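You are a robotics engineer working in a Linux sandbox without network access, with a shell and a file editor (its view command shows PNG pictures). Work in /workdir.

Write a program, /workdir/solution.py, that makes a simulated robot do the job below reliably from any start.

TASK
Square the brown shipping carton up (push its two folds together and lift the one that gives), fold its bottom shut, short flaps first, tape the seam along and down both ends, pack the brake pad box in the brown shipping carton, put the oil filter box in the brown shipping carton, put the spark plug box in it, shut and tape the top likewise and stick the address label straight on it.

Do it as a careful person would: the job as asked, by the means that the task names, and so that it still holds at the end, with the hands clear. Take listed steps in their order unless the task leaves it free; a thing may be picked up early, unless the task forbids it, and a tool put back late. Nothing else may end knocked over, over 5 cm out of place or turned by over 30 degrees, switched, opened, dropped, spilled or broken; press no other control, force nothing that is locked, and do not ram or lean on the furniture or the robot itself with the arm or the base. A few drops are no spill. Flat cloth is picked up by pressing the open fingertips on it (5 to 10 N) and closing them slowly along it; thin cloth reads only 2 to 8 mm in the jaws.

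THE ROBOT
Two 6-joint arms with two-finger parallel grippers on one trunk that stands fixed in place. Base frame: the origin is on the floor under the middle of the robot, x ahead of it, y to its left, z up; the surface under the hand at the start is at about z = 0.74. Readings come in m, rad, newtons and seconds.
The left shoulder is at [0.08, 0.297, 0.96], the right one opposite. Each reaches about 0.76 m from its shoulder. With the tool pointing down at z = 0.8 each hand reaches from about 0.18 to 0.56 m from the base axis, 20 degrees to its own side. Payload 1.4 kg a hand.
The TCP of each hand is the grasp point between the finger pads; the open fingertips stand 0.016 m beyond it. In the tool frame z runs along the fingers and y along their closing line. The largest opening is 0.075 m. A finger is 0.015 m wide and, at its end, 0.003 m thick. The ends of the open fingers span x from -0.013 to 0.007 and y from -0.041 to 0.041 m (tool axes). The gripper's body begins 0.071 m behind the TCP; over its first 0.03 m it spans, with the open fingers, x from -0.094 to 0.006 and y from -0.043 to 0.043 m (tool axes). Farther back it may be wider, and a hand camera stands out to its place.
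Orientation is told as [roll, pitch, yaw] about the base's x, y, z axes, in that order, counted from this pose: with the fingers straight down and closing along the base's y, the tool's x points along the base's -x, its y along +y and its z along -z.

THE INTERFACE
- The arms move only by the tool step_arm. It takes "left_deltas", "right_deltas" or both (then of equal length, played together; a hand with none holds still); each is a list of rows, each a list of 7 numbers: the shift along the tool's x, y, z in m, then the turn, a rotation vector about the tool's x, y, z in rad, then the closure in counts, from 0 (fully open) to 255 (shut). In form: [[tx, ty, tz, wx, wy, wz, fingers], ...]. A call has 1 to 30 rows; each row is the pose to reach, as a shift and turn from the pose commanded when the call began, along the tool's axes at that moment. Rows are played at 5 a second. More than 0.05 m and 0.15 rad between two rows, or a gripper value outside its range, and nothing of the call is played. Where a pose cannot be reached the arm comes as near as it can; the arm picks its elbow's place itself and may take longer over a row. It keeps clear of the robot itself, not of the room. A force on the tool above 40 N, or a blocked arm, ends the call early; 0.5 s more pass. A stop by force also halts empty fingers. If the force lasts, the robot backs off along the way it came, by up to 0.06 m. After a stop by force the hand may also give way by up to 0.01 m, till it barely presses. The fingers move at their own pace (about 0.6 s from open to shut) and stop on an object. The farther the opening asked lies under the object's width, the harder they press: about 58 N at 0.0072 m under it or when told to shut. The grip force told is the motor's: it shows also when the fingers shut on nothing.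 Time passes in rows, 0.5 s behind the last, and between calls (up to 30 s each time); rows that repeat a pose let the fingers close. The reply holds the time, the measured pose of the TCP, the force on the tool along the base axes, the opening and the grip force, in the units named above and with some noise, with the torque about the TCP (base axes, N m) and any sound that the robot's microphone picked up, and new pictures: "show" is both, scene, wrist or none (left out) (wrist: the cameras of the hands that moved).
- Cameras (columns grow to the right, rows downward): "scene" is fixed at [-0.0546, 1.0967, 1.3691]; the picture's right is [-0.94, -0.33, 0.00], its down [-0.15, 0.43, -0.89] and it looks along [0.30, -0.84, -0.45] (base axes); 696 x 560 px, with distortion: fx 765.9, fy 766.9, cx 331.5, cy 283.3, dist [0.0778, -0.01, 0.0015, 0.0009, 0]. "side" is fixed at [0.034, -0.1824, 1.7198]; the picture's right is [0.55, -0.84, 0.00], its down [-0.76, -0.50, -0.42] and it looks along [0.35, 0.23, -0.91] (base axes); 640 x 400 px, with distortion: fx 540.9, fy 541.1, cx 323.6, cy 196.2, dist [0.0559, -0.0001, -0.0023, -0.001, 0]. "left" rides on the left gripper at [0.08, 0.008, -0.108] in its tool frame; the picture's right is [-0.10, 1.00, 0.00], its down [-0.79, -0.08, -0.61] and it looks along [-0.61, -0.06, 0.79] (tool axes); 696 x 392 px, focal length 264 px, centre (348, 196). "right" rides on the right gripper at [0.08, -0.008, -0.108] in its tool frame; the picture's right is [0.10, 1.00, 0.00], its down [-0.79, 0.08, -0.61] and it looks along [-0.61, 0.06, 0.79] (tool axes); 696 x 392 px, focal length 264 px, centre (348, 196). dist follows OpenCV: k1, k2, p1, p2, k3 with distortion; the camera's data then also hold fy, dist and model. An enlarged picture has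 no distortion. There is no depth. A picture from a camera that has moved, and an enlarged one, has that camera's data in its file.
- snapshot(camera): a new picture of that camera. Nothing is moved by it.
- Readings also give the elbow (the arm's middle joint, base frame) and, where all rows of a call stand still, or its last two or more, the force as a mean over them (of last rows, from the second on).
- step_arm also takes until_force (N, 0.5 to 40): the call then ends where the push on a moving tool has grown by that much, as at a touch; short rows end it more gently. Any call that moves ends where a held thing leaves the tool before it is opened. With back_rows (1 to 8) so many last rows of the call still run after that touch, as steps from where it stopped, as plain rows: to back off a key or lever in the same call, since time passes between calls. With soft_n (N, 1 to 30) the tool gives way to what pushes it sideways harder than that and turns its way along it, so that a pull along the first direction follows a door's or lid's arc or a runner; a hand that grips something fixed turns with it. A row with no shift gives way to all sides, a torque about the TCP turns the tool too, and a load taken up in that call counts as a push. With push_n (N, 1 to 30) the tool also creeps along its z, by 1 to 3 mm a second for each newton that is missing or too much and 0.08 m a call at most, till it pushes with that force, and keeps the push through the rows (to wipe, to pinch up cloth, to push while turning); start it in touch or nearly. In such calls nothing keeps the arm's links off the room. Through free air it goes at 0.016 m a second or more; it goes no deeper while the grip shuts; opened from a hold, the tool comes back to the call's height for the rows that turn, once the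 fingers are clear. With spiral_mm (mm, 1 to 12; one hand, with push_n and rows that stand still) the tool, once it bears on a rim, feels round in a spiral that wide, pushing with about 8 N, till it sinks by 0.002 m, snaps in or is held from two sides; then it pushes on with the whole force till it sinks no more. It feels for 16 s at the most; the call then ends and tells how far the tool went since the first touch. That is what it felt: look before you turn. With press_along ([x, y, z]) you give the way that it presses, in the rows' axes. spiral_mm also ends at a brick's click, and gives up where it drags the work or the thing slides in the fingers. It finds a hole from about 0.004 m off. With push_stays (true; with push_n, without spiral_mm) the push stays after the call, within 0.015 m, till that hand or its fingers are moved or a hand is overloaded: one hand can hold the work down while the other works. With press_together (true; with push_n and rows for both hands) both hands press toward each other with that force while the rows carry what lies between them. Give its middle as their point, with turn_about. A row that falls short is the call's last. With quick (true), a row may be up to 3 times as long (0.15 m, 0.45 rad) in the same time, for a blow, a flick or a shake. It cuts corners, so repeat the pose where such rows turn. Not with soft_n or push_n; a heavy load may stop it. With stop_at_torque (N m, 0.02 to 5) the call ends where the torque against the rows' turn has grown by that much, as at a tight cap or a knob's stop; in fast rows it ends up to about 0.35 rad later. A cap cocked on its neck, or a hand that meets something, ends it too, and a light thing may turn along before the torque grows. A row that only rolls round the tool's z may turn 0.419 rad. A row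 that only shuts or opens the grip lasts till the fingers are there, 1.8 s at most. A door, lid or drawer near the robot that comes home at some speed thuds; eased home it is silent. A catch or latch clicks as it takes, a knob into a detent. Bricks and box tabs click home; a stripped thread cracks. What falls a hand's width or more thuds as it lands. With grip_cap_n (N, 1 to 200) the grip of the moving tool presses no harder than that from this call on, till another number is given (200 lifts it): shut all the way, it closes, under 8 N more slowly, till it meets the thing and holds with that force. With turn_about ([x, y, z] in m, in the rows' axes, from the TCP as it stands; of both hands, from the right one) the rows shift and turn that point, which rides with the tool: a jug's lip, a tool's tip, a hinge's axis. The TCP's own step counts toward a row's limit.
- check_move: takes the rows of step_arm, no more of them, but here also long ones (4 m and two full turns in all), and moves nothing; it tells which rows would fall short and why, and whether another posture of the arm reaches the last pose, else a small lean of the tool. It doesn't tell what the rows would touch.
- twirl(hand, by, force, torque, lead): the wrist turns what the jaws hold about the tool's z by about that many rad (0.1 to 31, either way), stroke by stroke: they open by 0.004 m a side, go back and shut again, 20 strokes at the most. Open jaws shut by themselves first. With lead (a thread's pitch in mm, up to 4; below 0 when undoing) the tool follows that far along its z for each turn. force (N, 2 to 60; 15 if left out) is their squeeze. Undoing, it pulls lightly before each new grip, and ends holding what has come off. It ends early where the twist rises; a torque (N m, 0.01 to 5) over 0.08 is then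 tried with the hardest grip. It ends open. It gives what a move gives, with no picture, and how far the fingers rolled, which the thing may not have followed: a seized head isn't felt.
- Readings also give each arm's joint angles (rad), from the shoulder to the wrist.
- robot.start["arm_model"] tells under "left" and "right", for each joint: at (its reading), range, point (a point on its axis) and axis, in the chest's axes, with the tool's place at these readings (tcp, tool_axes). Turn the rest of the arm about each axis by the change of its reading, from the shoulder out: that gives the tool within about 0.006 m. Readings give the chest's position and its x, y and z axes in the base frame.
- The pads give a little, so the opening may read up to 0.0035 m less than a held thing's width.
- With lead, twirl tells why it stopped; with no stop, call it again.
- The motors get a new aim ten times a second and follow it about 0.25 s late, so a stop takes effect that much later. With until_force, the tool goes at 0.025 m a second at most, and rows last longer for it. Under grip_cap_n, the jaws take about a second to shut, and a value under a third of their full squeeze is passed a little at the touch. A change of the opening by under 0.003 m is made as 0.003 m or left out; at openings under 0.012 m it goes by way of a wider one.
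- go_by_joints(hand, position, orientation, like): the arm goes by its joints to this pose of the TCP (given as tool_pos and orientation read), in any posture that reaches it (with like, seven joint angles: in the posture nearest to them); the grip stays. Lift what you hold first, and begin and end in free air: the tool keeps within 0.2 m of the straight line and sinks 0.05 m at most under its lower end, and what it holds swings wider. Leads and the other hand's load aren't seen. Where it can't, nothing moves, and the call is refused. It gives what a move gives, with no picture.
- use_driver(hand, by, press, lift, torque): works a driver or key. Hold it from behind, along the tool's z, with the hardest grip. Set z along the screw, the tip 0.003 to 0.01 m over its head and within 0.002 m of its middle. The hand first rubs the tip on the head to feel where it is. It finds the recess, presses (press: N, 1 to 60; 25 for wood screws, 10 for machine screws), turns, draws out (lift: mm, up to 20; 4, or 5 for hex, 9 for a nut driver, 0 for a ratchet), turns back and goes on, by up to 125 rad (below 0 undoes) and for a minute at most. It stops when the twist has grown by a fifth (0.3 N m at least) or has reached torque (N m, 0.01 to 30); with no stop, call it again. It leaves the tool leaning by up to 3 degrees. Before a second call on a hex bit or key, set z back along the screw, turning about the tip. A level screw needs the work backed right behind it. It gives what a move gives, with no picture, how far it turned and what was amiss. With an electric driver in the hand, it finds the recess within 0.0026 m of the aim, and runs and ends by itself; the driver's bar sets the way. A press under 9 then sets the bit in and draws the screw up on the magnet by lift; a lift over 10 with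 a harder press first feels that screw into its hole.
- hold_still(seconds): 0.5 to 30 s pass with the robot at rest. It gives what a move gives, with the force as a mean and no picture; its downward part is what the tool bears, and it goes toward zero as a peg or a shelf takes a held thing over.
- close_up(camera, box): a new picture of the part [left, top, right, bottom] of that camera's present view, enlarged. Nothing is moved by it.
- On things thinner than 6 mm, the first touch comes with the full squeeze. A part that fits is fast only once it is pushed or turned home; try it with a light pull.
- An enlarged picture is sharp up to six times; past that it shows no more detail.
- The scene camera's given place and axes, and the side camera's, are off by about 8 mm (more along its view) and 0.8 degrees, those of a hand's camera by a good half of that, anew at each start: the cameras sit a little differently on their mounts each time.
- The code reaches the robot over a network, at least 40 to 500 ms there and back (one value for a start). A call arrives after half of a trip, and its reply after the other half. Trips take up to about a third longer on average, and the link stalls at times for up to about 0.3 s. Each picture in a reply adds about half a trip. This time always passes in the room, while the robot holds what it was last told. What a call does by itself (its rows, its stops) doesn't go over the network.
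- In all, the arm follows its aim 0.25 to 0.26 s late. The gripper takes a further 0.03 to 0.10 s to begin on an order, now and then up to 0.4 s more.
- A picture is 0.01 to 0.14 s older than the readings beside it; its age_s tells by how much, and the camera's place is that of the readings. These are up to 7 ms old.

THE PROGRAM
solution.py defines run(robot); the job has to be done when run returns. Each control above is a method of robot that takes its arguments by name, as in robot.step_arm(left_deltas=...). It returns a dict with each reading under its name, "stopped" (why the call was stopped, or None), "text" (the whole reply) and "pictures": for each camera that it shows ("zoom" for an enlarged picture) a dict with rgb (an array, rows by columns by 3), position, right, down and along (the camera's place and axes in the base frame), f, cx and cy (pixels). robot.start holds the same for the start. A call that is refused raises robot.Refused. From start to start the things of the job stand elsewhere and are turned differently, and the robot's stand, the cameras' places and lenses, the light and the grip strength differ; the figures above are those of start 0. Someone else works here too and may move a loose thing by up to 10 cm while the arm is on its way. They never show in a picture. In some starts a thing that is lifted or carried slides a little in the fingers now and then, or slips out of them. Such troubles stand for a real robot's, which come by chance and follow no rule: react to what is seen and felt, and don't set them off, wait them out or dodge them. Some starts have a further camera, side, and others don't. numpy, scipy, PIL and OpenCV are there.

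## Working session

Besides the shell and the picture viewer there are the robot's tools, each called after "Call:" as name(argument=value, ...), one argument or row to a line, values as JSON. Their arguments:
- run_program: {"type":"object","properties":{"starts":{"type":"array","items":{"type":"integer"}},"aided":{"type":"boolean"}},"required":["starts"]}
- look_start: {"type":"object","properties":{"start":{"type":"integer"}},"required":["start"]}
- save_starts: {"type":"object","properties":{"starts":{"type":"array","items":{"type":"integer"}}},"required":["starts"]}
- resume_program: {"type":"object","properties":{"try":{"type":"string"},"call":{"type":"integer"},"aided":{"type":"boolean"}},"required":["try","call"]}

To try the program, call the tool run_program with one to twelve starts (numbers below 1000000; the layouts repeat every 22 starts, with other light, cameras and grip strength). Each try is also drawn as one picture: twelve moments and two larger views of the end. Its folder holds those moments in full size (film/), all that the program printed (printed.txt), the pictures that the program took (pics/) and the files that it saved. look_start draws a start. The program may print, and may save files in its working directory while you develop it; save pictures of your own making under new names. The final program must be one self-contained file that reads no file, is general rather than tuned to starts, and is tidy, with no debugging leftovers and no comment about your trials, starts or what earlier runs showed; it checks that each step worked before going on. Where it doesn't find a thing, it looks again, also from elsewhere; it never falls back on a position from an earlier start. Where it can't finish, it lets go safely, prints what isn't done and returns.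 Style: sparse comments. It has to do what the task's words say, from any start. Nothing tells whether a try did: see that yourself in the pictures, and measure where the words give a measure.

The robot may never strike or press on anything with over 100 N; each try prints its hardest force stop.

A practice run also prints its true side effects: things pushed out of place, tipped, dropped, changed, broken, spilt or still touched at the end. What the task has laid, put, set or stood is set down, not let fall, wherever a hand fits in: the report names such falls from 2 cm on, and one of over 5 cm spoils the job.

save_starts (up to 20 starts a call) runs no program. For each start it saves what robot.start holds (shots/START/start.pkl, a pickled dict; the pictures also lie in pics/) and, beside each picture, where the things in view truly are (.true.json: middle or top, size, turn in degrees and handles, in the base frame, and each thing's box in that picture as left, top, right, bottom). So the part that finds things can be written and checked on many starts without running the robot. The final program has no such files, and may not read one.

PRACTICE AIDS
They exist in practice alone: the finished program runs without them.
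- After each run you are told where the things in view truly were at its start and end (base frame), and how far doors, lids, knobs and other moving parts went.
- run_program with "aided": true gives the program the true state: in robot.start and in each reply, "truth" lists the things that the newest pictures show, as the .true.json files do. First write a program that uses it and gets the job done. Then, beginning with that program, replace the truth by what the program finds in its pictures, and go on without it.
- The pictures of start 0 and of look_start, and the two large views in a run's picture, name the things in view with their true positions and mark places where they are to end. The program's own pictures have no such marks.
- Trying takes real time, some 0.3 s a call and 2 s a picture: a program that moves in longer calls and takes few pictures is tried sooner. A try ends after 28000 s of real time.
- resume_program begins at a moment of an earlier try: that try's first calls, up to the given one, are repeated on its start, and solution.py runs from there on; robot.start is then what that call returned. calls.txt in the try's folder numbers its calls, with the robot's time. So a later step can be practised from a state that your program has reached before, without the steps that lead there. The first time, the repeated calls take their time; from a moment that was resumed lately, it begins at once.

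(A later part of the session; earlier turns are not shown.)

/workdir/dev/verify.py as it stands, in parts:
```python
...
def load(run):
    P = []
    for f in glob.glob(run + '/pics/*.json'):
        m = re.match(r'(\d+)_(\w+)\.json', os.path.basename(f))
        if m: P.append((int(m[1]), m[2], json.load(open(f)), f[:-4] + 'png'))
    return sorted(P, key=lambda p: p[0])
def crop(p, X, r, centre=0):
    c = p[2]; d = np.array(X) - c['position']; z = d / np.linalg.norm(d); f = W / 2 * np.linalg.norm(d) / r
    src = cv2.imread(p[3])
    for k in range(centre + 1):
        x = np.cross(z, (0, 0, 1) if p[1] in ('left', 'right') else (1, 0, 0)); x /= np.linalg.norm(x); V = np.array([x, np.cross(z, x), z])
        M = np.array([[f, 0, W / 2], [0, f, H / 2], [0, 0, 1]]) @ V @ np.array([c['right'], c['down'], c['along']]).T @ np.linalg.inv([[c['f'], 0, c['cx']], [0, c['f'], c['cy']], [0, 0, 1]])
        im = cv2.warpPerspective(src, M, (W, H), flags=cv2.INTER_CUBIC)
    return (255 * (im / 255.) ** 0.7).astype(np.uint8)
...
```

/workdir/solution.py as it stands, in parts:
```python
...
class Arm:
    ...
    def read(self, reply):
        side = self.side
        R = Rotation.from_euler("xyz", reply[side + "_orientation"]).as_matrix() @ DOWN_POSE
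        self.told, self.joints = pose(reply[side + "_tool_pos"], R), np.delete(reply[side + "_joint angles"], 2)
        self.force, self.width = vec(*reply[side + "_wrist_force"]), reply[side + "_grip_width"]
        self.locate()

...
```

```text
start 2239: the program ran to its end; ended at 1189 s after 846 calls; force stops 0; side effects: none; picture: runs/073_start2239/film.png
truly, at the start (base frame, m): brown shipping carton middle [0.447, -0.067, 0.742], turned -75.0 degrees; brake pad box middle [0.673, -0.065, 0.754], turned 59.0 degrees; brown shipping carton inside top [0.403, -0.078, 0.818], turned -75.0 degrees; oil filter box middle [0.52, 0.235, 0.761], turned 115.0 degrees; spark plug box middle [0.642, 0.069, 0.752], turned 36.0 degrees; address label middle [0.58, -0.372, 0.815], turned -78.0 degrees; brown shipping carton front bottom flap middle [0.361, -0.089, 0.742], turned to 0.0 degrees (shut 90.0, open 0.0); brown shipping carton back bottom flap middle [0.398, -0.235, 0.751], turned to 0.0 degrees (shut 90.0, open 0.0); brown shipping carton left bottom flap middle [0.357, -0.059, 0.748], turned to 0.0 degrees (shut 90.0, open 0.0); brown shipping carton right bottom flap middle [0.409, -0.263, 0.744], turned to -0.0 degrees (shut 90.0, open 0.0); brown shipping carton left wall middle [0.439, -0.038, 0.748], turned to 2.0 degrees (shut 90.0, open 0.0); brown shipping carton back wall middle [0.484, -0.212, 0.751], turned to 178.0 degrees (shut 90.0, open 0.0); brown shipping carton right wall middle [0.492, -0.242, 0.744], turned to 2.0 degrees (shut 90.0, open 0.0); brown shipping carton left top flap middle [0.521, -0.017, 0.748], turned to 0.0 degrees (shut 90.0, open 0.0); brown shipping carton front top flap middle [0.532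, -0.045, 0.742], turned to 0.0 degrees (shut 90.0, open 0.0); brown shipping carton back top flap middle [0.57, -0.19, 0.751], turned to 0.0 degrees (shut 90.0, open 0.0)
truly, at the end (base frame, m): brown shipping carton middle [0.474, 0.019, 0.792], turned -92.0 degrees; address label middle [0.372, 0.023, 0.845], turned -3.0 degrees; brown shipping carton left wall middle [0.402, 0.126, 0.792], turned to 87.4 degrees (shut 90.0, open 0.0); brown shipping carton left top flap middle [0.402, 0.088, 0.839], turned to 90.0 degrees (shut 90.0, open 0.0); red tape gun middle [0.528, -0.545, 0.769], turned 12.0 degrees; brown shipping carton back top flap middle [0.359, 0.017, 0.843], turned to 90.3 degrees (shut 90.0, open 0.0); label feeder middle [0.606, -0.367, 0.777], turned -78.0 degrees; brown shipping carton right wall middle [0.393, -0.088, 0.792], turned to 87.4 degrees (shut 90.0, open 0.0); brown shipping carton right top flap middle [0.393, -0.05, 0.839], turned to 90.0 degrees (shut 90.0, open 0.0); brown shipping carton front top flap middle [0.436, 0.021, 0.843], turned to 90.2 degrees (shut 90.0, open 0.0); brown shipping carton back wall middle [0.321, 0.019, 0.792], turned to 92.6 degrees (shut 90.0, open 0.0); brown shipping carton back bottom flap middle [0.359, 0.017, 0.742], turned to 90.0 degrees (shut 90.0, open 0.0); brown shipping carton right bottom flap middle [0.393, -0.05, 0.745], turned to 89.7 degrees (shut 90.0, open 0.0); brown shipping carton front bottom flap middle [0.436, 0.021, 0.742], turned to 90.0 degrees (shut 90.0, open 0.0)
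truly, parts that move: brown shipping carton front bottom flap turns from 90 (shut) to 0 (open) degrees: 0 at the start, -1.5 to 90.3 on the way, 90 at the end; brown shipping carton back bottom flap turns from 90 (shut) to 0 (open) degrees: 0 at the start, -1.5 to 90.3 on the way, 90 at the end; brown shipping carton left bottom flap turns from 90 (shut) to 0 (open) degrees: 0 at the start, 0 to 149.7 on the way, 89.7 at the end; brown shipping carton right bottom flap turns from 90 (shut) to 0 (open) degrees: -0 at the start, -0 to 151.3 on the way, 89.7 at the end; brown shipping carton left wall turns from 90 (shut) to 0 (open) degrees: 2 at the start, 2 to 135 on the way, 87.4 at the end; brown shipping carton back wall turns from 90 (shut) to 0 (open) degrees: 178 at the start, 45 to 178 on the way, 92.6 at the end; brown shipping carton right wall turns from 90 (shut) to 0 (open) degrees: 2 at the start, 2 to 135 on the way, 87.4 at the end; brown shipping carton left top flap turns from 90 (shut) to 0 (open) degrees: 0 at the start, -45.1 to 146.2 on the way, 90 at the end
The carton is packed, taped and labelled.

start 2240: the program ran to its end; ended at 1137 s after 812 calls; force stops 0; side effects: none; picture: runs/073_start2240/film.png
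truly, at the start (base frame, m): brown shipping carton middle [0.436, -0.034, 0.742], turned -51.0 degrees; brake pad box middle [0.408, 0.23, 0.754], turned 42.0 degrees; brown shipping carton inside top [0.401, -0.062, 0.818], turned -51.0 degrees; oil filter box middle [0.552, 0.243, 0.761], turned 30.0 degrees; spark plug box middle [0.403, 0.377, 0.752], turned -75.0 degrees; address label middle [0.611, -0.304, 0.815], turned -77.0 degrees; brown shipping carton left bottom flap middle [0.351, -0.063, 0.748], turned to 0.0 degrees (shut 90.0, open 0.0); brown shipping carton front bottom flap middle [0.366, -0.089, 0.742], turned to 0.0 degrees (shut 90.0, open 0.0); brown shipping carton back bottom flap middle [0.46, -0.207, 0.751], turned to 0.0 degrees (shut 90.0, open 0.0); brown shipping carton left wall middle [0.417, -0.011, 0.748], turned to 2.0 degrees (shut 90.0, open 0.0); brown shipping carton back wall middle [0.529, -0.151, 0.751], turned to 178.0 degrees (shut 90.0, open 0.0); brown shipping carton left top flap middle [0.484, 0.042, 0.748], turned to 0.0 degrees (shut 90.0, open 0.0); brown shipping carton front top flap middle [0.505, 0.021, 0.742], turned to 0.0 degrees (shut 90.0, open 0.0); brown shipping carton back top flap middle [0.599, -0.096, 0.751], turned to 0.0 degrees (shut 90.0, open 0.0); label feeder middle [0.636, -0.298, 0.777], turned -77.0 degrees
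truly, at the end (base frame, m): brown shipping carton middle [0.465, 0.017, 0.792], turned -93.0 degrees; address label middle [0.361, 0.022, 0.845], turned -2.0 degrees; brown shipping carton left wall middle [0.394, 0.124, 0.792], turned to 87.4 degrees (shut 90.0, open 0.0); brown shipping carton left top flap middle [0.393, 0.086, 0.839], turned to 90.0 degrees (shut 90.0, open 0.0); red tape gun middle [0.521, -0.508, 0.769], turned 14.0 degrees; brown shipping carton back top flap middle [0.35, 0.016, 0.843], turned to 90.3 degrees (shut 90.0, open 0.0); brown shipping carton right wall middle [0.383, -0.089, 0.792], turned to 87.4 degrees (shut 90.0, open 0.0); brown shipping carton right top flap middle [0.384, -0.051, 0.839], turned to 90.0 degrees (shut 90.0, open 0.0); brown shipping carton front top flap middle [0.427, 0.019, 0.843], turned to 90.2 degrees (shut 90.0, open 0.0); brown shipping carton back wall middle [0.312, 0.018, 0.792], turned to 92.6 degrees (shut 90.0, open 0.0); label feeder middle [0.636, -0.298, 0.777], turned -77.0 degrees; brown shipping carton back bottom flap middle [0.35, 0.016, 0.742], turned to 90.0 degrees (shut 90.0, open 0.0); brown shipping carton front bottom flap middle [0.427, 0.019, 0.742], turned to 90.0 degrees (shut 90.0, open 0.0)
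truly, parts that move: brown shipping carton left bottom flap turns from 90 (shut) to 0 (open) degrees: 0 at the start, 0 to 153.5 on the way, 89.7 at the end; brown shipping carton front bottom flap turns from 90 (shut) to 0 (open) degrees: 0 at the start, -1.5 to 90.3 on the way, 90 at the end; brown shipping carton back bottom flap turns from 90 (shut) to 0 (open) degrees: 0 at the start, -1.5 to 90.3 on the way, 90 at the end; brown shipping carton left wall turns from 90 (shut) to 0 (open) degrees: 2 at the start, 2 to 135 on the way, 87.4 at the end; brown shipping carton back wall turns from 90 (shut) to 0 (open) degrees: 178 at the start, 45 to 178 on the way, 92.6 at the end; brown shipping carton left top flap turns from 90 (shut) to 0 (open) degrees: 0 at the start, -48.7 to 146.2 on the way, 90 at the end; brown shipping carton front top flap turns from 90 (shut) to 0 (open) degrees: 0 at the start, -7.3 to 90.3 on the way, 90.2 at the end; brown shipping carton back top flap turns from 90 (shut) to 0 (open) degrees: 0 at the start, -0.3 to 90.3 on the way, 90.3 at the end
The carton is packed, taped and labelled.

start 2241: the program ran to its end; ended at 1117 s after 848 calls; force stops 0; side effects: none; picture: runs/073_start2241/film.png
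truly, at the start (base frame, m): brown shipping carton middle [0.499, -0.122, 0.742], turned -70.0 degrees; brake pad box middle [0.48, 0.065, 0.754], turned 175.0 degrees; brown shipping carton inside top [0.457, -0.137, 0.818], turned -70.0 degrees; oil filter box middle [0.694, 0.119, 0.761], turned -124.0 degrees; spark plug box middle [0.532, 0.154, 0.752], turned 86.0 degrees; address label middle [0.568, -0.441, 0.815], turned -114.0 degrees; brown shipping carton front bottom flap middle [0.416, -0.152, 0.742], turned to 0.0 degrees (shut 90.0, open 0.0); brown shipping carton left bottom flap middle [0.409, -0.123, 0.748], turned to 0.0 degrees (shut 90.0, open 0.0); brown shipping carton back bottom flap middle [0.467, -0.293, 0.751], turned to 0.0 degrees (shut 90.0, open 0.0); brown shipping carton right bottom flap middle [0.481, -0.32, 0.744], turned to -0.0 degrees (shut 90.0, open 0.0); brown shipping carton left wall middle [0.489, -0.094, 0.748], turned to 2.0 degrees (shut 90.0, open 0.0); brown shipping carton back wall middle [0.55, -0.263, 0.751], turned to 178.0 degrees (shut 90.0, open 0.0); brown shipping carton right wall middle [0.561, -0.291, 0.744], turned to 2.0 degrees (shut 90.0, open 0.0); brown shipping carton left top flap middle [0.569, -0.065, 0.748], turned to 0.0 degrees (shut 90.0, open 0.0); brown shipping carton front top flap middle [0.583, -0.092, 0.742], turned to 0.0 degrees (shut 90.0, open 0.0); brown shipping carton back top flap middle [0.634, -0.233, 0.751], turned to 0.0 degrees (shut 90.0, open 0.0)
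truly, at the end (base frame, m): brown shipping carton middle [0.505, 0.019, 0.792], turned -92.0 degrees; address label middle [0.403, 0.023, 0.845], turned -2.0 degrees; brown shipping carton left wall middle [0.432, 0.126, 0.792], turned to 87.7 degrees (shut 90.0, open 0.0); brown shipping carton left top flap middle [0.432, 0.087, 0.839], turned to 90.0 degrees (shut 90.0, open 0.0); label feeder middle [0.591, -0.452, 0.777], turned -114.0 degrees; brown shipping carton back top flap middle [0.39, 0.017, 0.843], turned to 90.3 degrees (shut 90.0, open 0.0); brown shipping carton right wall middle [0.424, -0.088, 0.792], turned to 87.7 degrees (shut 90.0, open 0.0); brown shipping carton back wall middle [0.352, 0.019, 0.792], turned to 92.3 degrees (shut 90.0, open 0.0); brown shipping carton right top flap middle [0.424, -0.05, 0.839], turned to 90.0 degrees (shut 90.0, open 0.0); red tape gun middle [0.509, -0.64, 0.769], turned -4.0 degrees; brown shipping carton front top flap middle [0.467, 0.02, 0.843], turned to 90.2 degrees (shut 90.0, open 0.0); brown shipping carton back bottom flap middle [0.39, 0.017, 0.742], turned to 90.0 degrees (shut 90.0, open 0.0)
truly, parts that move: brown shipping carton front bottom flap turns from 90 (shut) to 0 (open) degrees: 0 at the start, -1.6 to 90.4 on the way, 90 at the end; brown shipping carton left bottom flap turns from 90 (shut) to 0 (open) degrees: 0 at the start, 0 to 151.8 on the way, 89.8 at the end; brown shipping carton back bottom flap turns from 90 (shut) to 0 (open) degrees: 0 at the start, -1.5 to 90.3 on the way, 90 at the end; brown shipping carton right bottom flap turns from 90 (shut) to 0 (open) degrees: -0 at the start, -0 to 154.5 on the way, 89.7 at the end; brown shipping carton left wall turns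 from 90 (shut) to 0 (open) degrees: 2 at the start, 2 to 135 on the way, 87.7 at the end; brown shipping carton back wall turns from 90 (shut) to 0 (open) degrees: 178 at the start, 45 to 178 on the way, 92.3 at the end; brown shipping carton right wall turns from 90 (shut) to 0 (open) degrees: 2 at the start, 2 to 135 on the way, 87.7 at the end; brown shipping carton left top flap turns from 90 (shut) to 0 (open) degrees: 0 at the start, -47.6 to 146.2 on the way, 90 at the end
trying to bring the goods to hand: the jaws missed the spark plug box
The carton is packed, taped and labelled.

start 2242: the program ran to its end; ended at 1107 s after 865 calls; force stops 0; side effects: none; picture: runs/073_start2242/film.png
truly, at the start (base frame, m): brown shipping carton middle [0.48, -0.097, 0.742], turned -83.0 degrees; brake pad box middle [0.482, 0.136, 0.754], turned 116.0 degrees; brown shipping carton inside top [0.435, -0.103, 0.818], turned -83.0 degrees; oil filter box middle [0.631, 0.068, 0.761], turned 145.0 degrees; spark plug box middle [0.365, 0.106, 0.752], turned 106.0 degrees; address label middle [0.56, -0.412, 0.815], turned -81.0 degrees; brown shipping carton back bottom flap middle [0.409, -0.257, 0.751], turned to 0.0 degrees (shut 90.0, open 0.0); brown shipping carton front bottom flap middle [0.391, -0.108, 0.742], turned to 0.0 degrees (shut 90.0, open 0.0); brown shipping carton left bottom flap middle [0.392, -0.078, 0.748], turned to 0.0 degrees (shut 90.0, open 0.0); brown shipping carton right bottom flap middle [0.416, -0.286, 0.744], turned to -0.0 degrees (shut 90.0, open 0.0); brown shipping carton back wall middle [0.497, -0.246, 0.751], turned to 178.0 degrees (shut 90.0, open 0.0); brown shipping carton left wall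 middle [0.476, -0.068, 0.748], turned to 2.0 degrees (shut 90.0, open 0.0); brown shipping carton right wall middle [0.501, -0.276, 0.744], turned to 2.0 degrees (shut 90.0, open 0.0); brown shipping carton back top flap middle [0.585, -0.236, 0.751], turned to 0.0 degrees (shut 90.0, open 0.0); brown shipping carton front top flap middle [0.568, -0.087, 0.742], turned to 0.0 degrees (shut 90.0, open 0.0); brown shipping carton left top flap middle [0.56, -0.058, 0.748], turned to 0.0 degrees (shut 90.0, open 0.0)
truly, at the end (base frame, m): brown shipping carton middle [0.471, 0.019, 0.792], turned -93.0 degrees; address label middle [0.37, 0.023, 0.845], turned -3.0 degrees; brown shipping carton left wall middle [0.399, 0.126, 0.792], turned to 87.6 degrees (shut 90.0, open 0.0); brown shipping carton left top flap middle [0.399, 0.088, 0.839], turned to 90.0 degrees (shut 90.0, open 0.0); label feeder middle [0.586, -0.408, 0.777], turned -81.0 degrees; brown shipping carton back top flap middle [0.356, 0.018, 0.843], turned to 90.3 degrees (shut 90.0, open 0.0); red tape gun middle [0.537, -0.565, 0.769], turned -3.0 degrees; brown shipping carton right wall middle [0.39, -0.087, 0.792], turned to 87.6 degrees (shut 90.0, open 0.0); brown shipping carton front top flap middle [0.433, 0.021, 0.843], turned to 90.2 degrees (shut 90.0, open 0.0); brown shipping carton right top flap middle [0.39, -0.049, 0.839], turned to 90.0 degrees (shut 90.0, open 0.0); brown shipping carton back wall middle [0.318, 0.02, 0.792], turned to 92.4 degrees (shut 90.0, open 0.0); brown shipping carton back bottom flap middle [0.356, 0.018, 0.742], turned to 90.0 degrees (shut 90.0, open 0.0)
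truly, parts that move: brown shipping carton back bottom flap turns from 90 (shut) to 0 (open) degrees: 0 at the start, 0 to 90.3 on the way, 90 at the end; brown shipping carton front bottom flap turns from 90 (shut) to 0 (open) degrees: 0 at the start, 0 to 90.3 on the way, 90 at the end; brown shipping carton left bottom flap turns from 90 (shut) to 0 (open) degrees: 0 at the start, 0 to 153.9 on the way, 89.7 at the end; brown shipping carton right bottom flap turns from 90 (shut) to 0 (open) degrees: -0 at the start, -0 to 150.1 on the way, 89.7 at the end; brown shipping carton back wall turns from 90 (shut) to 0 (open) degrees: 178 at the start, 45 to 178 on the way, 92.4 at the end; brown shipping carton left wall turns from 90 (shut) to 0 (open) degrees: 2 at the start, 2 to 135 on the way, 87.6 at the end; brown shipping carton right wall turns from 90 (shut) to 0 (open) degrees: 2 at the start, 2 to 135 on the way, 87.6 at the end; brown shipping carton back top flap turns from 90 (shut) to 0 (open) degrees: 0 at the start, 0 to 90.3 on the way, 90.3 at the end
The carton is packed, taped and labelled.

start 2243: the program ran to its end; ended at 1206 s after 833 calls; force stops 0; side effects: none; picture: runs/073_start2243/film.png
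truly, at the start (base frame, m): brown shipping carton middle [0.347, 0.015, 0.742], turned -87.0 degrees; brake pad box middle [0.355, 0.221, 0.754], turned 178.0 degrees; brown shipping carton inside top [0.303, 0.013, 0.818], turned -87.0 degrees; oil filter box middle [0.392, 0.363, 0.761], turned -8.0 degrees; spark plug box middle [0.237, 0.334, 0.752], turned 96.0 degrees; address label middle [0.463, -0.334, 0.815], turned -87.0 degrees; brown shipping carton back bottom flap middle [0.267, -0.139, 0.751], turned to 0.0 degrees (shut 90.0, open 0.0); brown shipping carton back wall middle [0.356, -0.134, 0.751], turned to 178.0 degrees (shut 90.0, open 0.0); brown shipping carton left wall middle [0.346, 0.045, 0.748], turned to 2.0 degrees (shut 90.0, open 0.0); brown shipping carton front bottom flap middle [0.259, 0.01, 0.742], turned to 0.0 degrees (shut 90.0, open 0.0); brown shipping carton left bottom flap middle [0.261, 0.04, 0.748], turned to 0.0 degrees (shut 90.0, open 0.0); brown shipping carton left top flap middle [0.43, 0.05, 0.748], turned to 0.0 degrees (shut 90.0, open 0.0); brown shipping carton back top flap middle [0.445, -0.129, 0.751], turned to 0.0 degrees (shut 90.0, open 0.0); brown shipping carton front top flap middle [0.436, 0.02, 0.742], turned to 0.0 degrees (shut 90.0, open 0.0); label feeder middle [0.489, -0.332, 0.777], turned -87.0 degrees
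truly, at the end (base frame, m): brown shipping carton middle [0.468, 0.021, 0.792], turned -92.0 degrees; address label middle [0.364, 0.022, 0.845], turned -1.0 degrees; red tape gun middle [0.409, -0.462, 0.769], turned 4.0 degrees; label feeder middle [0.488, -0.332, 0.777], turned -87.0 degrees; brown shipping carton left wall middle [0.394, 0.127, 0.792], turned to 87.4 degrees (shut 90.0, open 0.0); brown shipping carton left top flap middle [0.394, 0.088, 0.839], turned to 90.0 degrees (shut 90.0, open 0.0); brown shipping carton back top flap middle [0.352, 0.018, 0.843], turned to 90.3 degrees (shut 90.0, open 0.0); brown shipping carton right wall middle [0.387, -0.087, 0.792], turned to 87.4 degrees (shut 90.0, open 0.0); brown shipping carton front top flap middle [0.429, 0.022, 0.843], turned to 90.2 degrees (shut 90.0, open 0.0); brown shipping carton right top flap middle [0.387, -0.049, 0.839], turned to 90.0 degrees (shut 90.0, open 0.0); brown shipping carton back wall middle [0.314, 0.019, 0.792], turned to 92.6 degrees (shut 90.0, open 0.0)
truly, parts that move: brown shipping carton back bottom flap turns from 90 (shut) to 0 (open) degrees: 0 at the start, 0 to 90.3 on the way, 90 at the end; brown shipping carton back wall turns from 90 (shut) to 0 (open) degrees: 178 at the start, 45 to 178 on the way, 92.6 at the end; brown shipping carton left wall turns from 90 (shut) to 0 (open) degrees: 2 at the start, 2 to 135 on the way, 87.4 at the end; brown shipping carton front bottom flap turns from 90 (shut) to 0 (open) degrees: 0 at the start, 0 to 90.4 on the way, 90 at the end; brown shipping carton left bottom flap turns from 90 (shut) to 0 (open) degrees: 0 at the start, 0 to 154.7 on the way, 89.7 at the end; brown shipping carton left top flap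 turns from 90 (shut) to 0 (open) degrees: 0 at the start, -49.3 to 146.3 on the way, 90 at the end; brown shipping carton back top flap turns from 90 (shut) to 0 (open) degrees: 0 at the start, -1.1 to 90.3 on the way, 90.3 at the end; brown shipping carton front top flap turns from 90 (shut) to 0 (open) degrees: 0 at the start, -8.5 to 90.3 on the way, 90.2 at the end
The carton is packed, taped and labelled.

start 2244: the program ran to its end; ended at 1335 s after 859 calls; force stops 0; side effects: none; picture: runs/073_start2244/film.png
truly, at the start (base frame, m): brown shipping carton middle [0.347, 0.117, 0.742], turned -102.0 degrees; brake pad box middle [0.38, 0.291, 0.754], turned 161.0 degrees; brown shipping carton inside top [0.303, 0.127, 0.818], turned -102.0 degrees; oil filter box middle [0.512, 0.064, 0.761], turned 162.0 degrees; spark plug box middle [0.313, 0.41, 0.752], turned -6.0 degrees; address label middle [0.369, -0.284, 0.815], turned -101.0 degrees; brown shipping carton back bottom flap middle [0.228, -0.01, 0.751], turned to 0.0 degrees (shut 90.0, open 0.0); brown shipping carton back wall middle [0.315, -0.029, 0.751], turned to 178.0 degrees (shut 90.0, open 0.0); brown shipping carton back top flap middle [0.402, -0.048, 0.751], turned to 0.0 degrees (shut 90.0, open 0.0); brown shipping carton front bottom flap middle [0.26, 0.136, 0.742], turned to 0.0 degrees (shut 90.0, open 0.0); brown shipping carton left bottom flap middle [0.27, 0.165, 0.748], turned to 0.0 degrees (shut 90.0, open 0.0); brown shipping carton left wall middle [0.353, 0.147, 0.748], turned to 2.0 degrees (shut 90.0, open 0.0); brown shipping carton front top flap middle [0.434, 0.098, 0.742], turned to 0.0 degrees (shut 90.0, open 0.0); brown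 shipping carton left top flap middle [0.436, 0.129, 0.748], turned to 0.0 degrees (shut 90.0, open 0.0); label feeder middle [0.395, -0.289, 0.777], turned -101.0 degrees; leaflet middle [0.686, -0.041, 0.873], turned -89.0 degrees
truly, at the end (base frame, m): brown shipping carton middle [0.467, 0.018, 0.792], turned -93.0 degrees; address label middle [0.362, 0.024, 0.845], turned -3.0 degrees; label feeder middle [0.395, -0.289, 0.777], turned -101.0 degrees; red tape gun middle [0.433, -0.469, 0.769], turned 1.0 degrees; brown shipping carton left wall middle [0.396, 0.126, 0.792], turned to 87.4 degrees (shut 90.0, open 0.0); brown shipping carton left top flap middle [0.396, 0.088, 0.839], turned to 90.0 degrees (shut 90.0, open 0.0); brown shipping carton back top flap middle [0.351, 0.019, 0.843], turned to 90.3 degrees (shut 90.0, open 0.0); brown shipping carton right wall middle [0.384, -0.087, 0.792], turned to 87.4 degrees (shut 90.0, open 0.0); brown shipping carton front top flap middle [0.429, 0.021, 0.843], turned to 90.2 degrees (shut 90.0, open 0.0); brown shipping carton right top flap middle [0.385, -0.049, 0.839], turned to 90.0 degrees (shut 90.0, open 0.0); brown shipping carton back wall middle [0.313, 0.021, 0.792], turned to 92.6 degrees (shut 90.0, open 0.0)
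truly, parts that move: brown shipping carton back bottom flap turns from 90 (shut) to 0 (open) degrees: 0 at the start, 0 to 90.3 on the way, 90 at the end; brown shipping carton back wall turns from 90 (shut) to 0 (open) degrees: 178 at the start, 45 to 178 on the way, 92.6 at the end; brown shipping carton back top flap turns from 90 (shut) to 0 (open) degrees: 0 at the start, -0.3 to 90.3 on the way, 90.3 at the end; brown shipping carton front bottom flap turns from 90 (shut) to 0 (open) degrees: 0 at the start, 0 to 90.4 on the way, 90 at the end; brown shipping carton left bottom flap turns from 90 (shut) to 0 (open) degrees: 0 at the start, 0 to 154.9 on the way, 89.7 at the end; brown shipping carton left wall turns from 90 (shut) to 0 (open) degrees: 2 at the start, 2 to 135 on the way, 87.4 at the end; brown shipping carton front top flap turns from 90 (shut) to 0 (open) degrees: 0 at the start, -9 to 90.3 on the way, 90.2 at the end; brown shipping carton left top flap turns from 90 (shut) to 0 (open) degrees: 0 at the start, -51.9 to 146.2 on the way, 90 at the end
The carton is packed, taped and labelled.

start 2245: the program ran to its end; ended at 1524 s after 910 calls; force stops 0; side effects: none; picture: runs/073_start2245/film.png
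truly, at the start (base frame, m): brown shipping carton middle [0.407, -0.108, 0.742], turned -88.0 degrees; brake pad box middle [0.44, 0.07, 0.754], turned -83.0 degrees; brown shipping carton inside top [0.362, -0.11, 0.818], turned -88.0 degrees; oil filter box middle [0.578, -0.116, 0.761], turned -14.0 degrees; spark plug box middle [0.307, 0.151, 0.752], turned -37.0 degrees; address label middle [0.513, -0.46, 0.815], turned -88.0 degrees; brown shipping carton back bottom flap middle [0.323, -0.261, 0.751], turned to 0.0 degrees (shut 90.0, open 0.0); brown shipping carton back wall middle [0.412, -0.258, 0.751], turned to 178.0 degrees (shut 90.0, open 0.0); brown shipping carton right bottom flap middle [0.328, -0.291, 0.744], turned to -0.0 degrees (shut 90.0, open 0.0); brown shipping carton right wall middle [0.413, -0.289, 0.744], turned to 2.0 degrees (shut 90.0, open 0.0); brown shipping carton back top flap middle [0.501, -0.255, 0.751], turned to 0.0 degrees (shut 90.0, open 0.0); brown shipping carton left bottom flap middle [0.321, -0.081, 0.748], turned to 0.0 degrees (shut 90.0, open 0.0); brown shipping carton right top flap middle [0.498, -0.286, 0.744], turned to -0.0 degrees (shut 90.0, open 0.0); brown shipping carton front bottom flap middle [0.318, -0.111, 0.742], turned to 0.0 degrees (shut 90.0, open 0.0); brown shipping carton left wall middle [0.406, -0.078, 0.748], turned to 2.0 degrees (shut 90.0, open 0.0); brown shipping carton front top flap middle [0.496, -0.106, 0.742], turned to 0.0 degrees (shut 90.0, open 0.0)
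truly, at the end (base frame, m): brown shipping carton middle [0.465, 0.023, 0.792], turned -91.0 degrees; address label middle [0.365, 0.027, 0.845], turned 0.0 degrees; brown shipping carton left wall middle [0.39, 0.128, 0.792], turned to 87.4 degrees (shut 90.0, open 0.0); brown shipping carton left top flap middle [0.391, 0.09, 0.839], turned to 90.0 degrees (shut 90.0, open 0.0); label feeder middle [0.539, -0.459, 0.777], turned -88.0 degrees; red tape gun middle [0.45, -0.587, 0.769], turned 2.0 degrees; brown shipping carton back top flap middle [0.35, 0.018, 0.843], turned to 90.3 degrees (shut 90.0, open 0.0); brown shipping carton right wall middle [0.387, -0.086, 0.792], turned to 87.4 degrees (shut 90.0, open 0.0); brown shipping carton front top flap middle [0.427, 0.024, 0.843], turned to 90.2 degrees (shut 90.0, open 0.0); brown shipping carton right top flap middle [0.386, -0.048, 0.839], turned to 90.0 degrees (shut 90.0, open 0.0); brown shipping carton back wall middle [0.311, 0.019, 0.792], turned to 92.6 degrees (shut 90.0, open 0.0); brown shipping carton back bottom flap middle [0.35, 0.018, 0.742], turned to 90.0 degrees (shut 90.0, open 0.0)
truly, parts that move: brown shipping carton back bottom flap turns from 90 (shut) to 0 (open) degrees: 0 at the start, 0 to 90.4 on the way, 90 at the end; brown shipping carton back wall turns from 90 (shut) to 0 (open) degrees: 178 at the start, 45 to 178 on the way, 92.6 at the end; brown shipping carton right bottom flap turns from 90 (shut) to 0 (open) degrees: -0 at the start, -0 to 148.5 on the way, 89.7 at the end; brown shipping carton right wall turns from 90 (shut) to 0 (open) degrees: 2 at the start, 2 to 135 on the way, 87.4 at the end; brown shipping carton back top flap turns from 90 (shut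) to 0 (open) degrees: 0 at the start, -0.3 to 90.3 on the way, 90.3 at the end; brown shipping carton left bottom flap turns from 90 (shut) to 0 (open) degrees: 0 at the start, 0 to 154.6 on the way, 89.7 at the end; brown shipping carton right top flap turns from 90 (shut) to 0 (open) degrees: -0 at the start, -43.7 to 150.6 on the way, 90 at the end; brown shipping carton front bottom flap turns from 90 (shut) to 0 (open) degrees: 0 at the start, 0 to 90.4 on the way, 90 at the end
the oil filter box has moved
trying to pack the spark plug box: stopped in row 1 (left hand): the held thing left the tool; the commanded pose is now the measured one
The carton is packed, taped and labelled.
```

```bash
cd /workdir; diff solution.py dev/solution_073.py && echo same; cat dev/verify.py; echo ------; cat dev/packed.py; ls; wc solution.py
```

```text
same
"""python3 dev/verify.py RUN [starts] -> /tmp/v0.png, v1.png: per try bottom ends (L,R), top ends (L,R), lid."""
import sys, glob, json, os, re
import numpy as np, cv2
W, H = 250, 170
def load(run):
    P = []
    for f in glob.glob(run + '/pics/*.json'):
        m = re.match(r'(\d+)_(\w+)\.json', os.path.basename(f))
        if m: P.append((int(m[1]), m[2], json.load(open(f)), f[:-4] + 'png'))
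    return sorted(P, key=lambda p: p[0])
def crop(p, X, r, centre=0):
    c = p[2]; d = np.array(X) - c['position']; z = d / np.linalg.norm(d); f = W / 2 * np.linalg.norm(d) / r
    src = cv2.imread(p[3])
    for k in range(centre + 1):
        x = np.cross(z, (0, 0, 1) if p[1] in ('left', 'right') else (1, 0, 0)); x /= np.linalg.norm(x); V = np.array([x, np.cross(z, x), z])
        M = np.array([[f, 0, W / 2], [0, f, H / 2], [0, 0, 1]]) @ V @ np.array([c['right'], c['down'], c['along']]).T @ np.linalg.inv([[c['f'], 0, c['cx']], [0, c['f'], c['cy']], [0, 0, 1]])
        im = cv2.warpPerspective(src, M, (W, H), flags=cv2.INTER_CUBIC)
    return (255 * (im / 255.) ** 0.7).astype(np.uint8)
rows = []
runs = [f'runs/{sys.argv[1]}_start{s}' for s in sys.argv[2:]] or sorted(glob.glob(f'runs/{sys.argv[1]}_*'))
for run in runs:
    P = load(run); sets = [(b, a) for a, b in zip(P, P[1:]) if (a[1], b[1]) == ('right', 'left')]; pairs = []
    for before, now in zip(sets, sets[1:]):
        (l0, r0), (l, r) = (np.array([p[2]['position'] for p in s]) for s in (before, now))
        if before[1][2]['along'][0] < 0 and before[1][2]['along'][2] < -0.75 and r0[1] < -0.33 and l0[2] > 1.05 and np.linalg.norm(l - l0) > 0.1 and np.linalg.norm(r - r0) > 0.05:
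            pairs.append((*now, np.r_[(l + r)[:2] / 2, 0.77]))
    n = P[-1][0]; tiles = []
    for group in ([p for p in pairs if p[0][0] < 0.68 * n], [p for p in pairs if p[0][0] > 0.68 * n]):
        tiles += [crop(group[-1][k], group[-1][2], 0.27) if group else np.zeros((H, W, 3), np.uint8) for k in (0, 1)]
    best = min([p for p in P if p[1] in ('side', 'scene')][-2:], key=lambda p: p[2]['along'][2])
    tiles.append(crop(best, (0.41, 0.02, 0.83), 0.2))
    row = np.hstack(tiles); cv2.putText(row, run[-4:], (2, 14), 0, 0.5, (0, 255, 255), 1); rows.append(row)
    print(run[-4:], [p[0][0] for p in pairs], n, end='; ')
for k in range(0, len(rows), 6): cv2.imwrite(f'/tmp/v{k // 6}.png', np.vstack(rows[k:k + 6]))
------
"""python3 dev/packed.py RUN -> /tmp/p.png: per try, the picture that shows most of all three boxes in the open carton."""
import sys
src=open('dev/verify.py').read().split('rows = []')[0]; exec(src)
tiles=[]
for run in sorted(glob.glob(f'runs/{sys.argv[1]}_*')):
    P=load(run); n=P[-1][0]; best=(-1,None)
    for p in P:
        if p[1] in('side','left') and 0.52*n<p[0]<0.8*n:
            im=crop(p,(0.41,0.02,0.76),0.17); h,s,v=cv2.cvtColor(im,cv2.COLOR_BGR2HSV).transpose(2,0,1).astype(int)
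            c=[(((h<5)|(h>172))&(s>110)).sum(),((h>100)&(h<125)&(s>80)).sum(),((h>20)&(h<30)&(s>150)).sum()]
            if min(c)>best[0]: best=(min(c),im,p[0])
    im=best[1].copy(); cv2.putText(im,f'{run[-4:]} #{best[2]}',(2,14),0,0.5,(0,255,255),1); tiles.append(im)
cv2.imwrite('/tmp/p.png',np.vstack([np.hstack(tiles[k:k+4]) for k in range(0,12,4)]))
dev
pics
runs
shots
solution.py
src
start0
tmp
  2399  15132 125920 solution.py
```

```bash
cd /workdir; sed -i 's|^cv2.imwrite(.\/tmp\/p.png.|tiles+=[np.zeros_like(tiles[0])]*(12-len(tiles))\n&|' dev/packed.py; python3 dev/verify.py 073; python3 dev/packed.py 073; ls -la /tmp/v0.png /tmp/v1.png /tmp/p.png
```

```text
2236 [441, 798] 909; 2237 [395, 757] 871; 2238 [440, 798] 899; 2239 [407, 772] 877; 2240 [383, 736] 843; 2241 [422, 777] 879; 2242 [418, 788] 895; 2243 [395, 751] 863; 2244 [417, 785] 891; 2245 [437, 828] 943; -rw-r--r-- 1 agent agent  522439 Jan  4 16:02 /tmp/p.png
-rw-r--r-- 1 agent agent 1276554 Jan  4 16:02 /tmp/v0.png
-rw-r--r-- 1 agent agent  871209 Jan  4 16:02 /tmp/v1.png
```

View /tmp/v0.png

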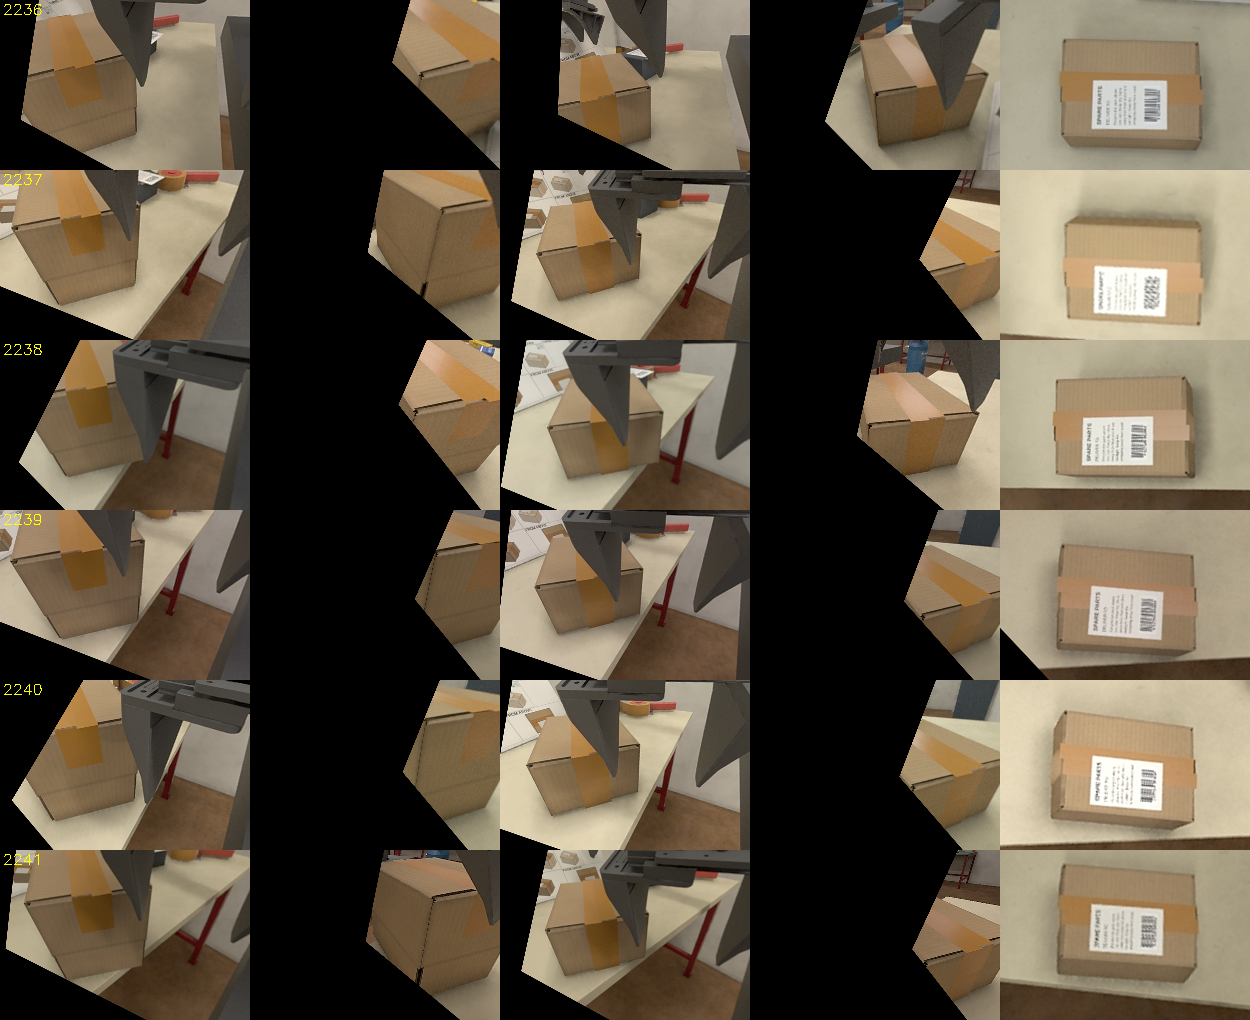

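View /tmp/v1.png

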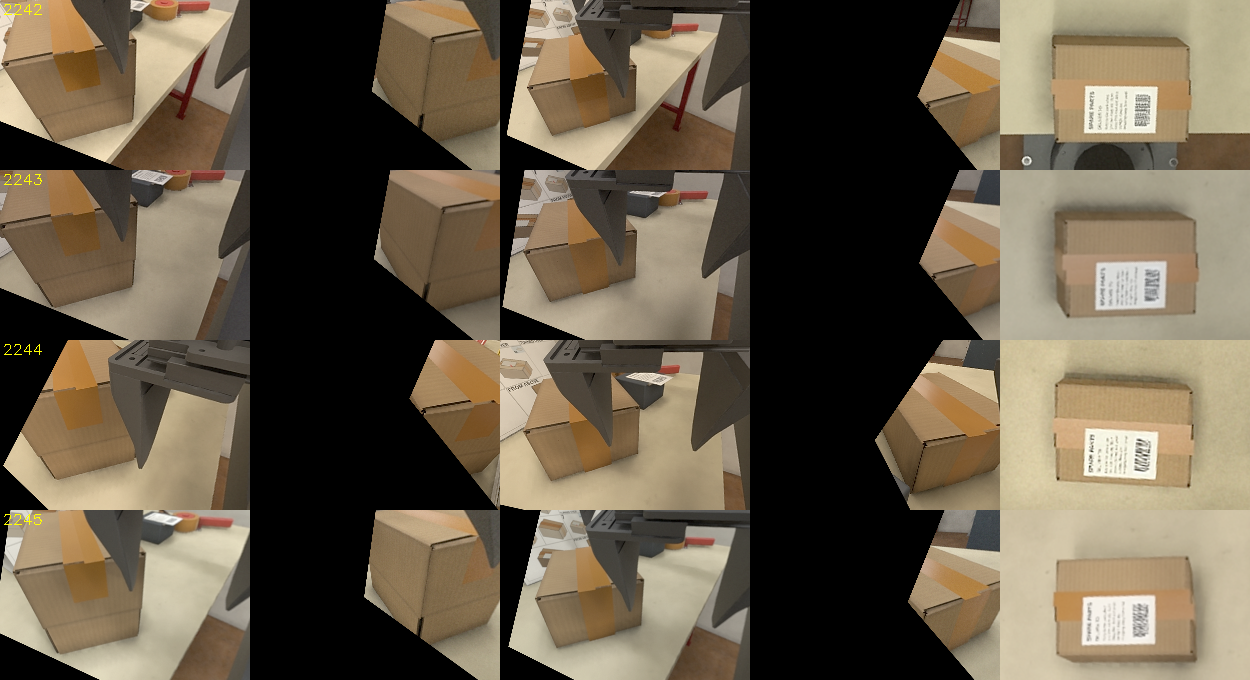

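View /tmp/p.png

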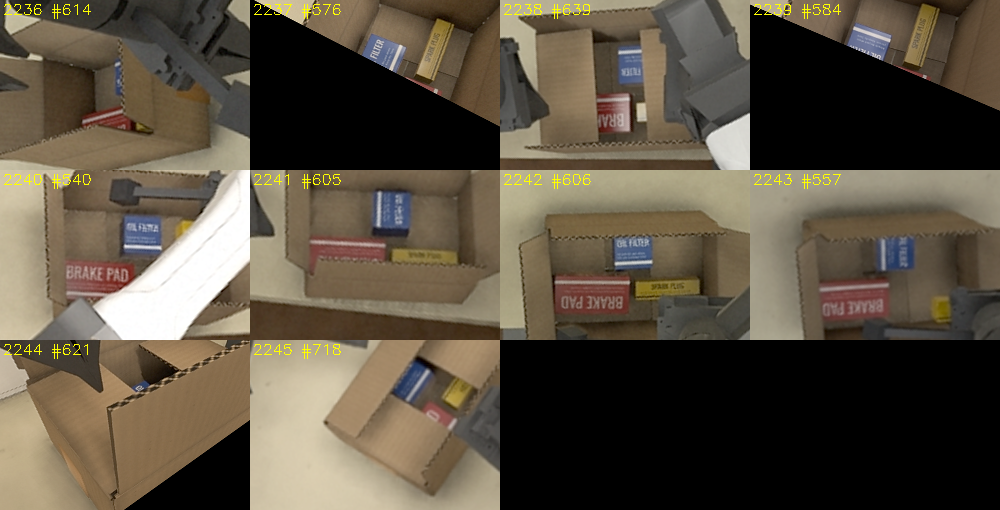

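```bash
cd /workdir; ls runs/073_start2244 | head -20; for s in 2236 2237 2238 2239 2240 2241 2242 2243 2244 2245; do echo == $s; cat runs/073_start$s/printed.txt | tail -8; done; ls runs/073_start2244/pics/*.png | sed 's|.*/||' | awk -F_ '$1>540 && $1<650' | tr '\n' ' '; echo; ls runs/073_start2238/pics/*.png | sed 's|.*/||' | awk -F_ '$1>560 && $1<650' | tr '\n' ' '
```

```text
calls.txt
film
film.png
pics
printed.txt
solution.py
== 2236
the brake pad box has moved
The carton is packed, taped and labelled.
== 2237
The carton is packed, taped and labelled.
== 2238
the oil filter box cannot be taken as planned
The carton is packed, taped and labelled.
== 2239
The carton is packed, taped and labelled.
== 2240
The carton is packed, taped and labelled.
== 2241
trying to bring the goods to hand: the jaws missed the spark plug box
The carton is packed, taped and labelled.
== 2242
The carton is packed, taped and labelled.
== 2243
The carton is packed, taped and labelled.
== 2244
The carton is packed, taped and labelled.
== 2245
the oil filter box has moved
trying to pack the spark plug box: stopped in row 1 (left hand): the held thing left the tool; the commanded pose is now the measured one
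The carton is packed, taped and labelled.
541_right.png 542_left.png 543_side.png 550_scene.png 551_right.png 552_left.png 553_side.png 565_scene.png 566_right.png 567_left.png 568_side.png 573_scene.png 574_right.png 575_left.png 576_side.png 587_scene.png 588_right.png 589_left.png 590_side.png 599_scene.png 600_right.png 601_left.png 602_side.png 607_scene.png 608_right.png 609_left.png 610_side.png 619_scene.png 620_right.png 621_left.png 622_side.png 625_scene.png 626_right.png 627_left.png 628_side.png 637_scene.png 638_right.png 639_left.png 640_side.png 644_scene.png 645_right.png 646_left.png 647_side.png 
561_left.png 562_side.png 571_scene.png 572_right.png 573_left.png 574_side.png 585_scene.png 586_right.png 587_left.png 588_side.png 592_scene.png 593_right.png 594_left.png 595_side.png 603_scene.png 604_right.png 605_left.png 606_side.png 617_scene.png 618_right.png 619_left.png 620_side.png 624_scene.png 625_right.png 626_left.png 627_side.png 636_scene.png 637_right.png 638_left.png 639_side.png 642_scene.png 643_right.png 644_left.png 645_side.png 
```

```bash
cd /workdir; cat > /tmp/m.py <<'E'
import sys; sys.argv=['x','073']
exec(open('dev/verify.py').read().split('rows = []')[0])
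rows=[]
for s,ns in ((2244,(553,568,576,590,602,610)),(2238,(574,588,595,606,620,627))):
    P={p[0]:p for p in load(f'runs/073_start{s}')}
    r=[]
    for n in ns:
        im=crop(P[n],(0.41,0.02,0.76),0.17); cv2.putText(im,f'{s} #{n}',(2,14),0,0.5,(0,255,255),1); r.append(im)
    rows+= [np.hstack(r[:3]),np.hstack(r[3:])]
cv2.imwrite('/tmp/q.png',cv2.resize(np.vstack(rows),None,fx=1.4,fy=1.4))
E
python3 /tmp/m.py; diff runs/073_start2244/solution.py solution.py && echo identical
```

```text
identical
```

View /tmp/q.png

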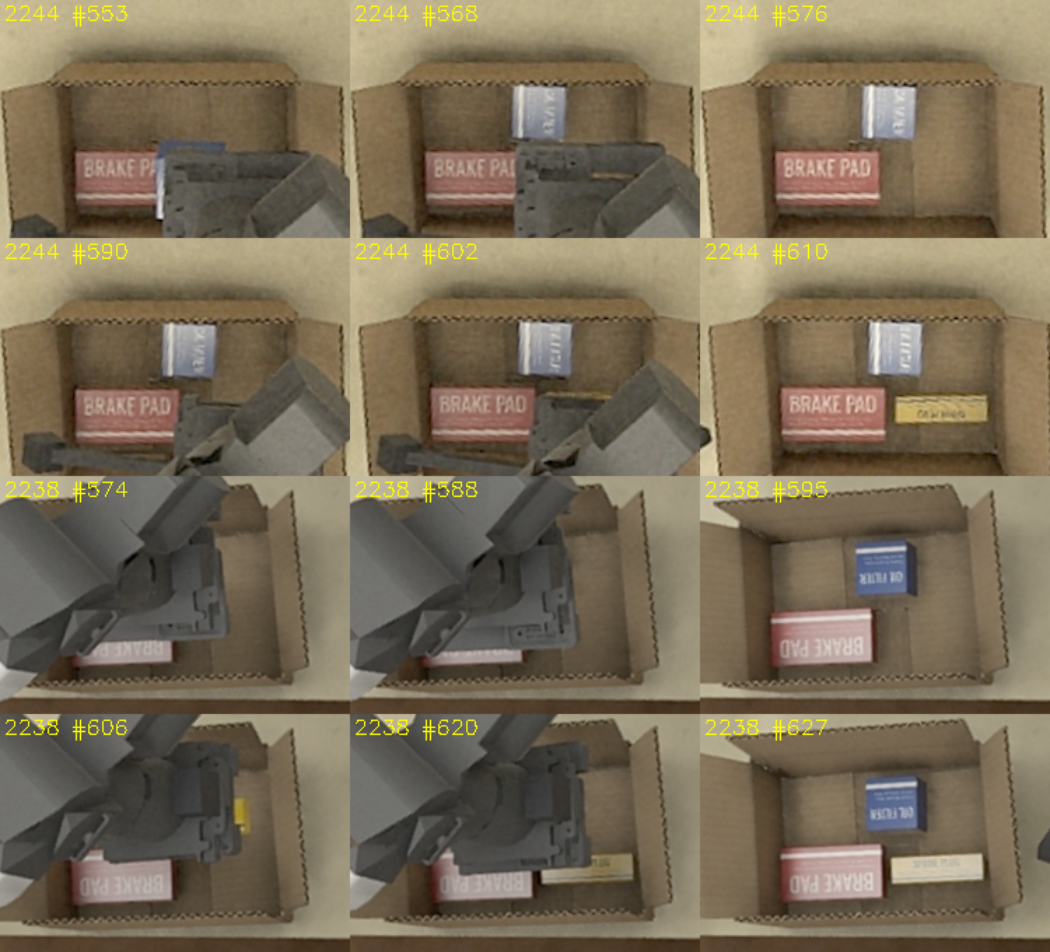

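```bash
cd /workdir; cat > /tmp/m.py <<'E'
import sys; sys.argv=['x','073']
exec(open('dev/verify.py').read().split('rows = []')[0])
rows=[]
for s,n0 in ((2236,575),(2240,540),(2243,557)):
    P=[p for p in load(f'runs/073_start{s}') if p[1]=='side' and p[0]>=n0][:4]
    r=[]
    for p in P:
        im=crop(p,(0.41,0.02,0.76),0.17); cv2.putText(im,f'{s} #{p[0]}',(2,14),0,0.5,(0,255,255),1); r.append(im)
    rows+= [np.hstack(r)]
cv2.imwrite('/tmp/q2.png',cv2.resize(np.vstack(rows),None,fx=1.2,fy=1.2))
E
python3 /tmp/m.py
```

```text
(no output)
```

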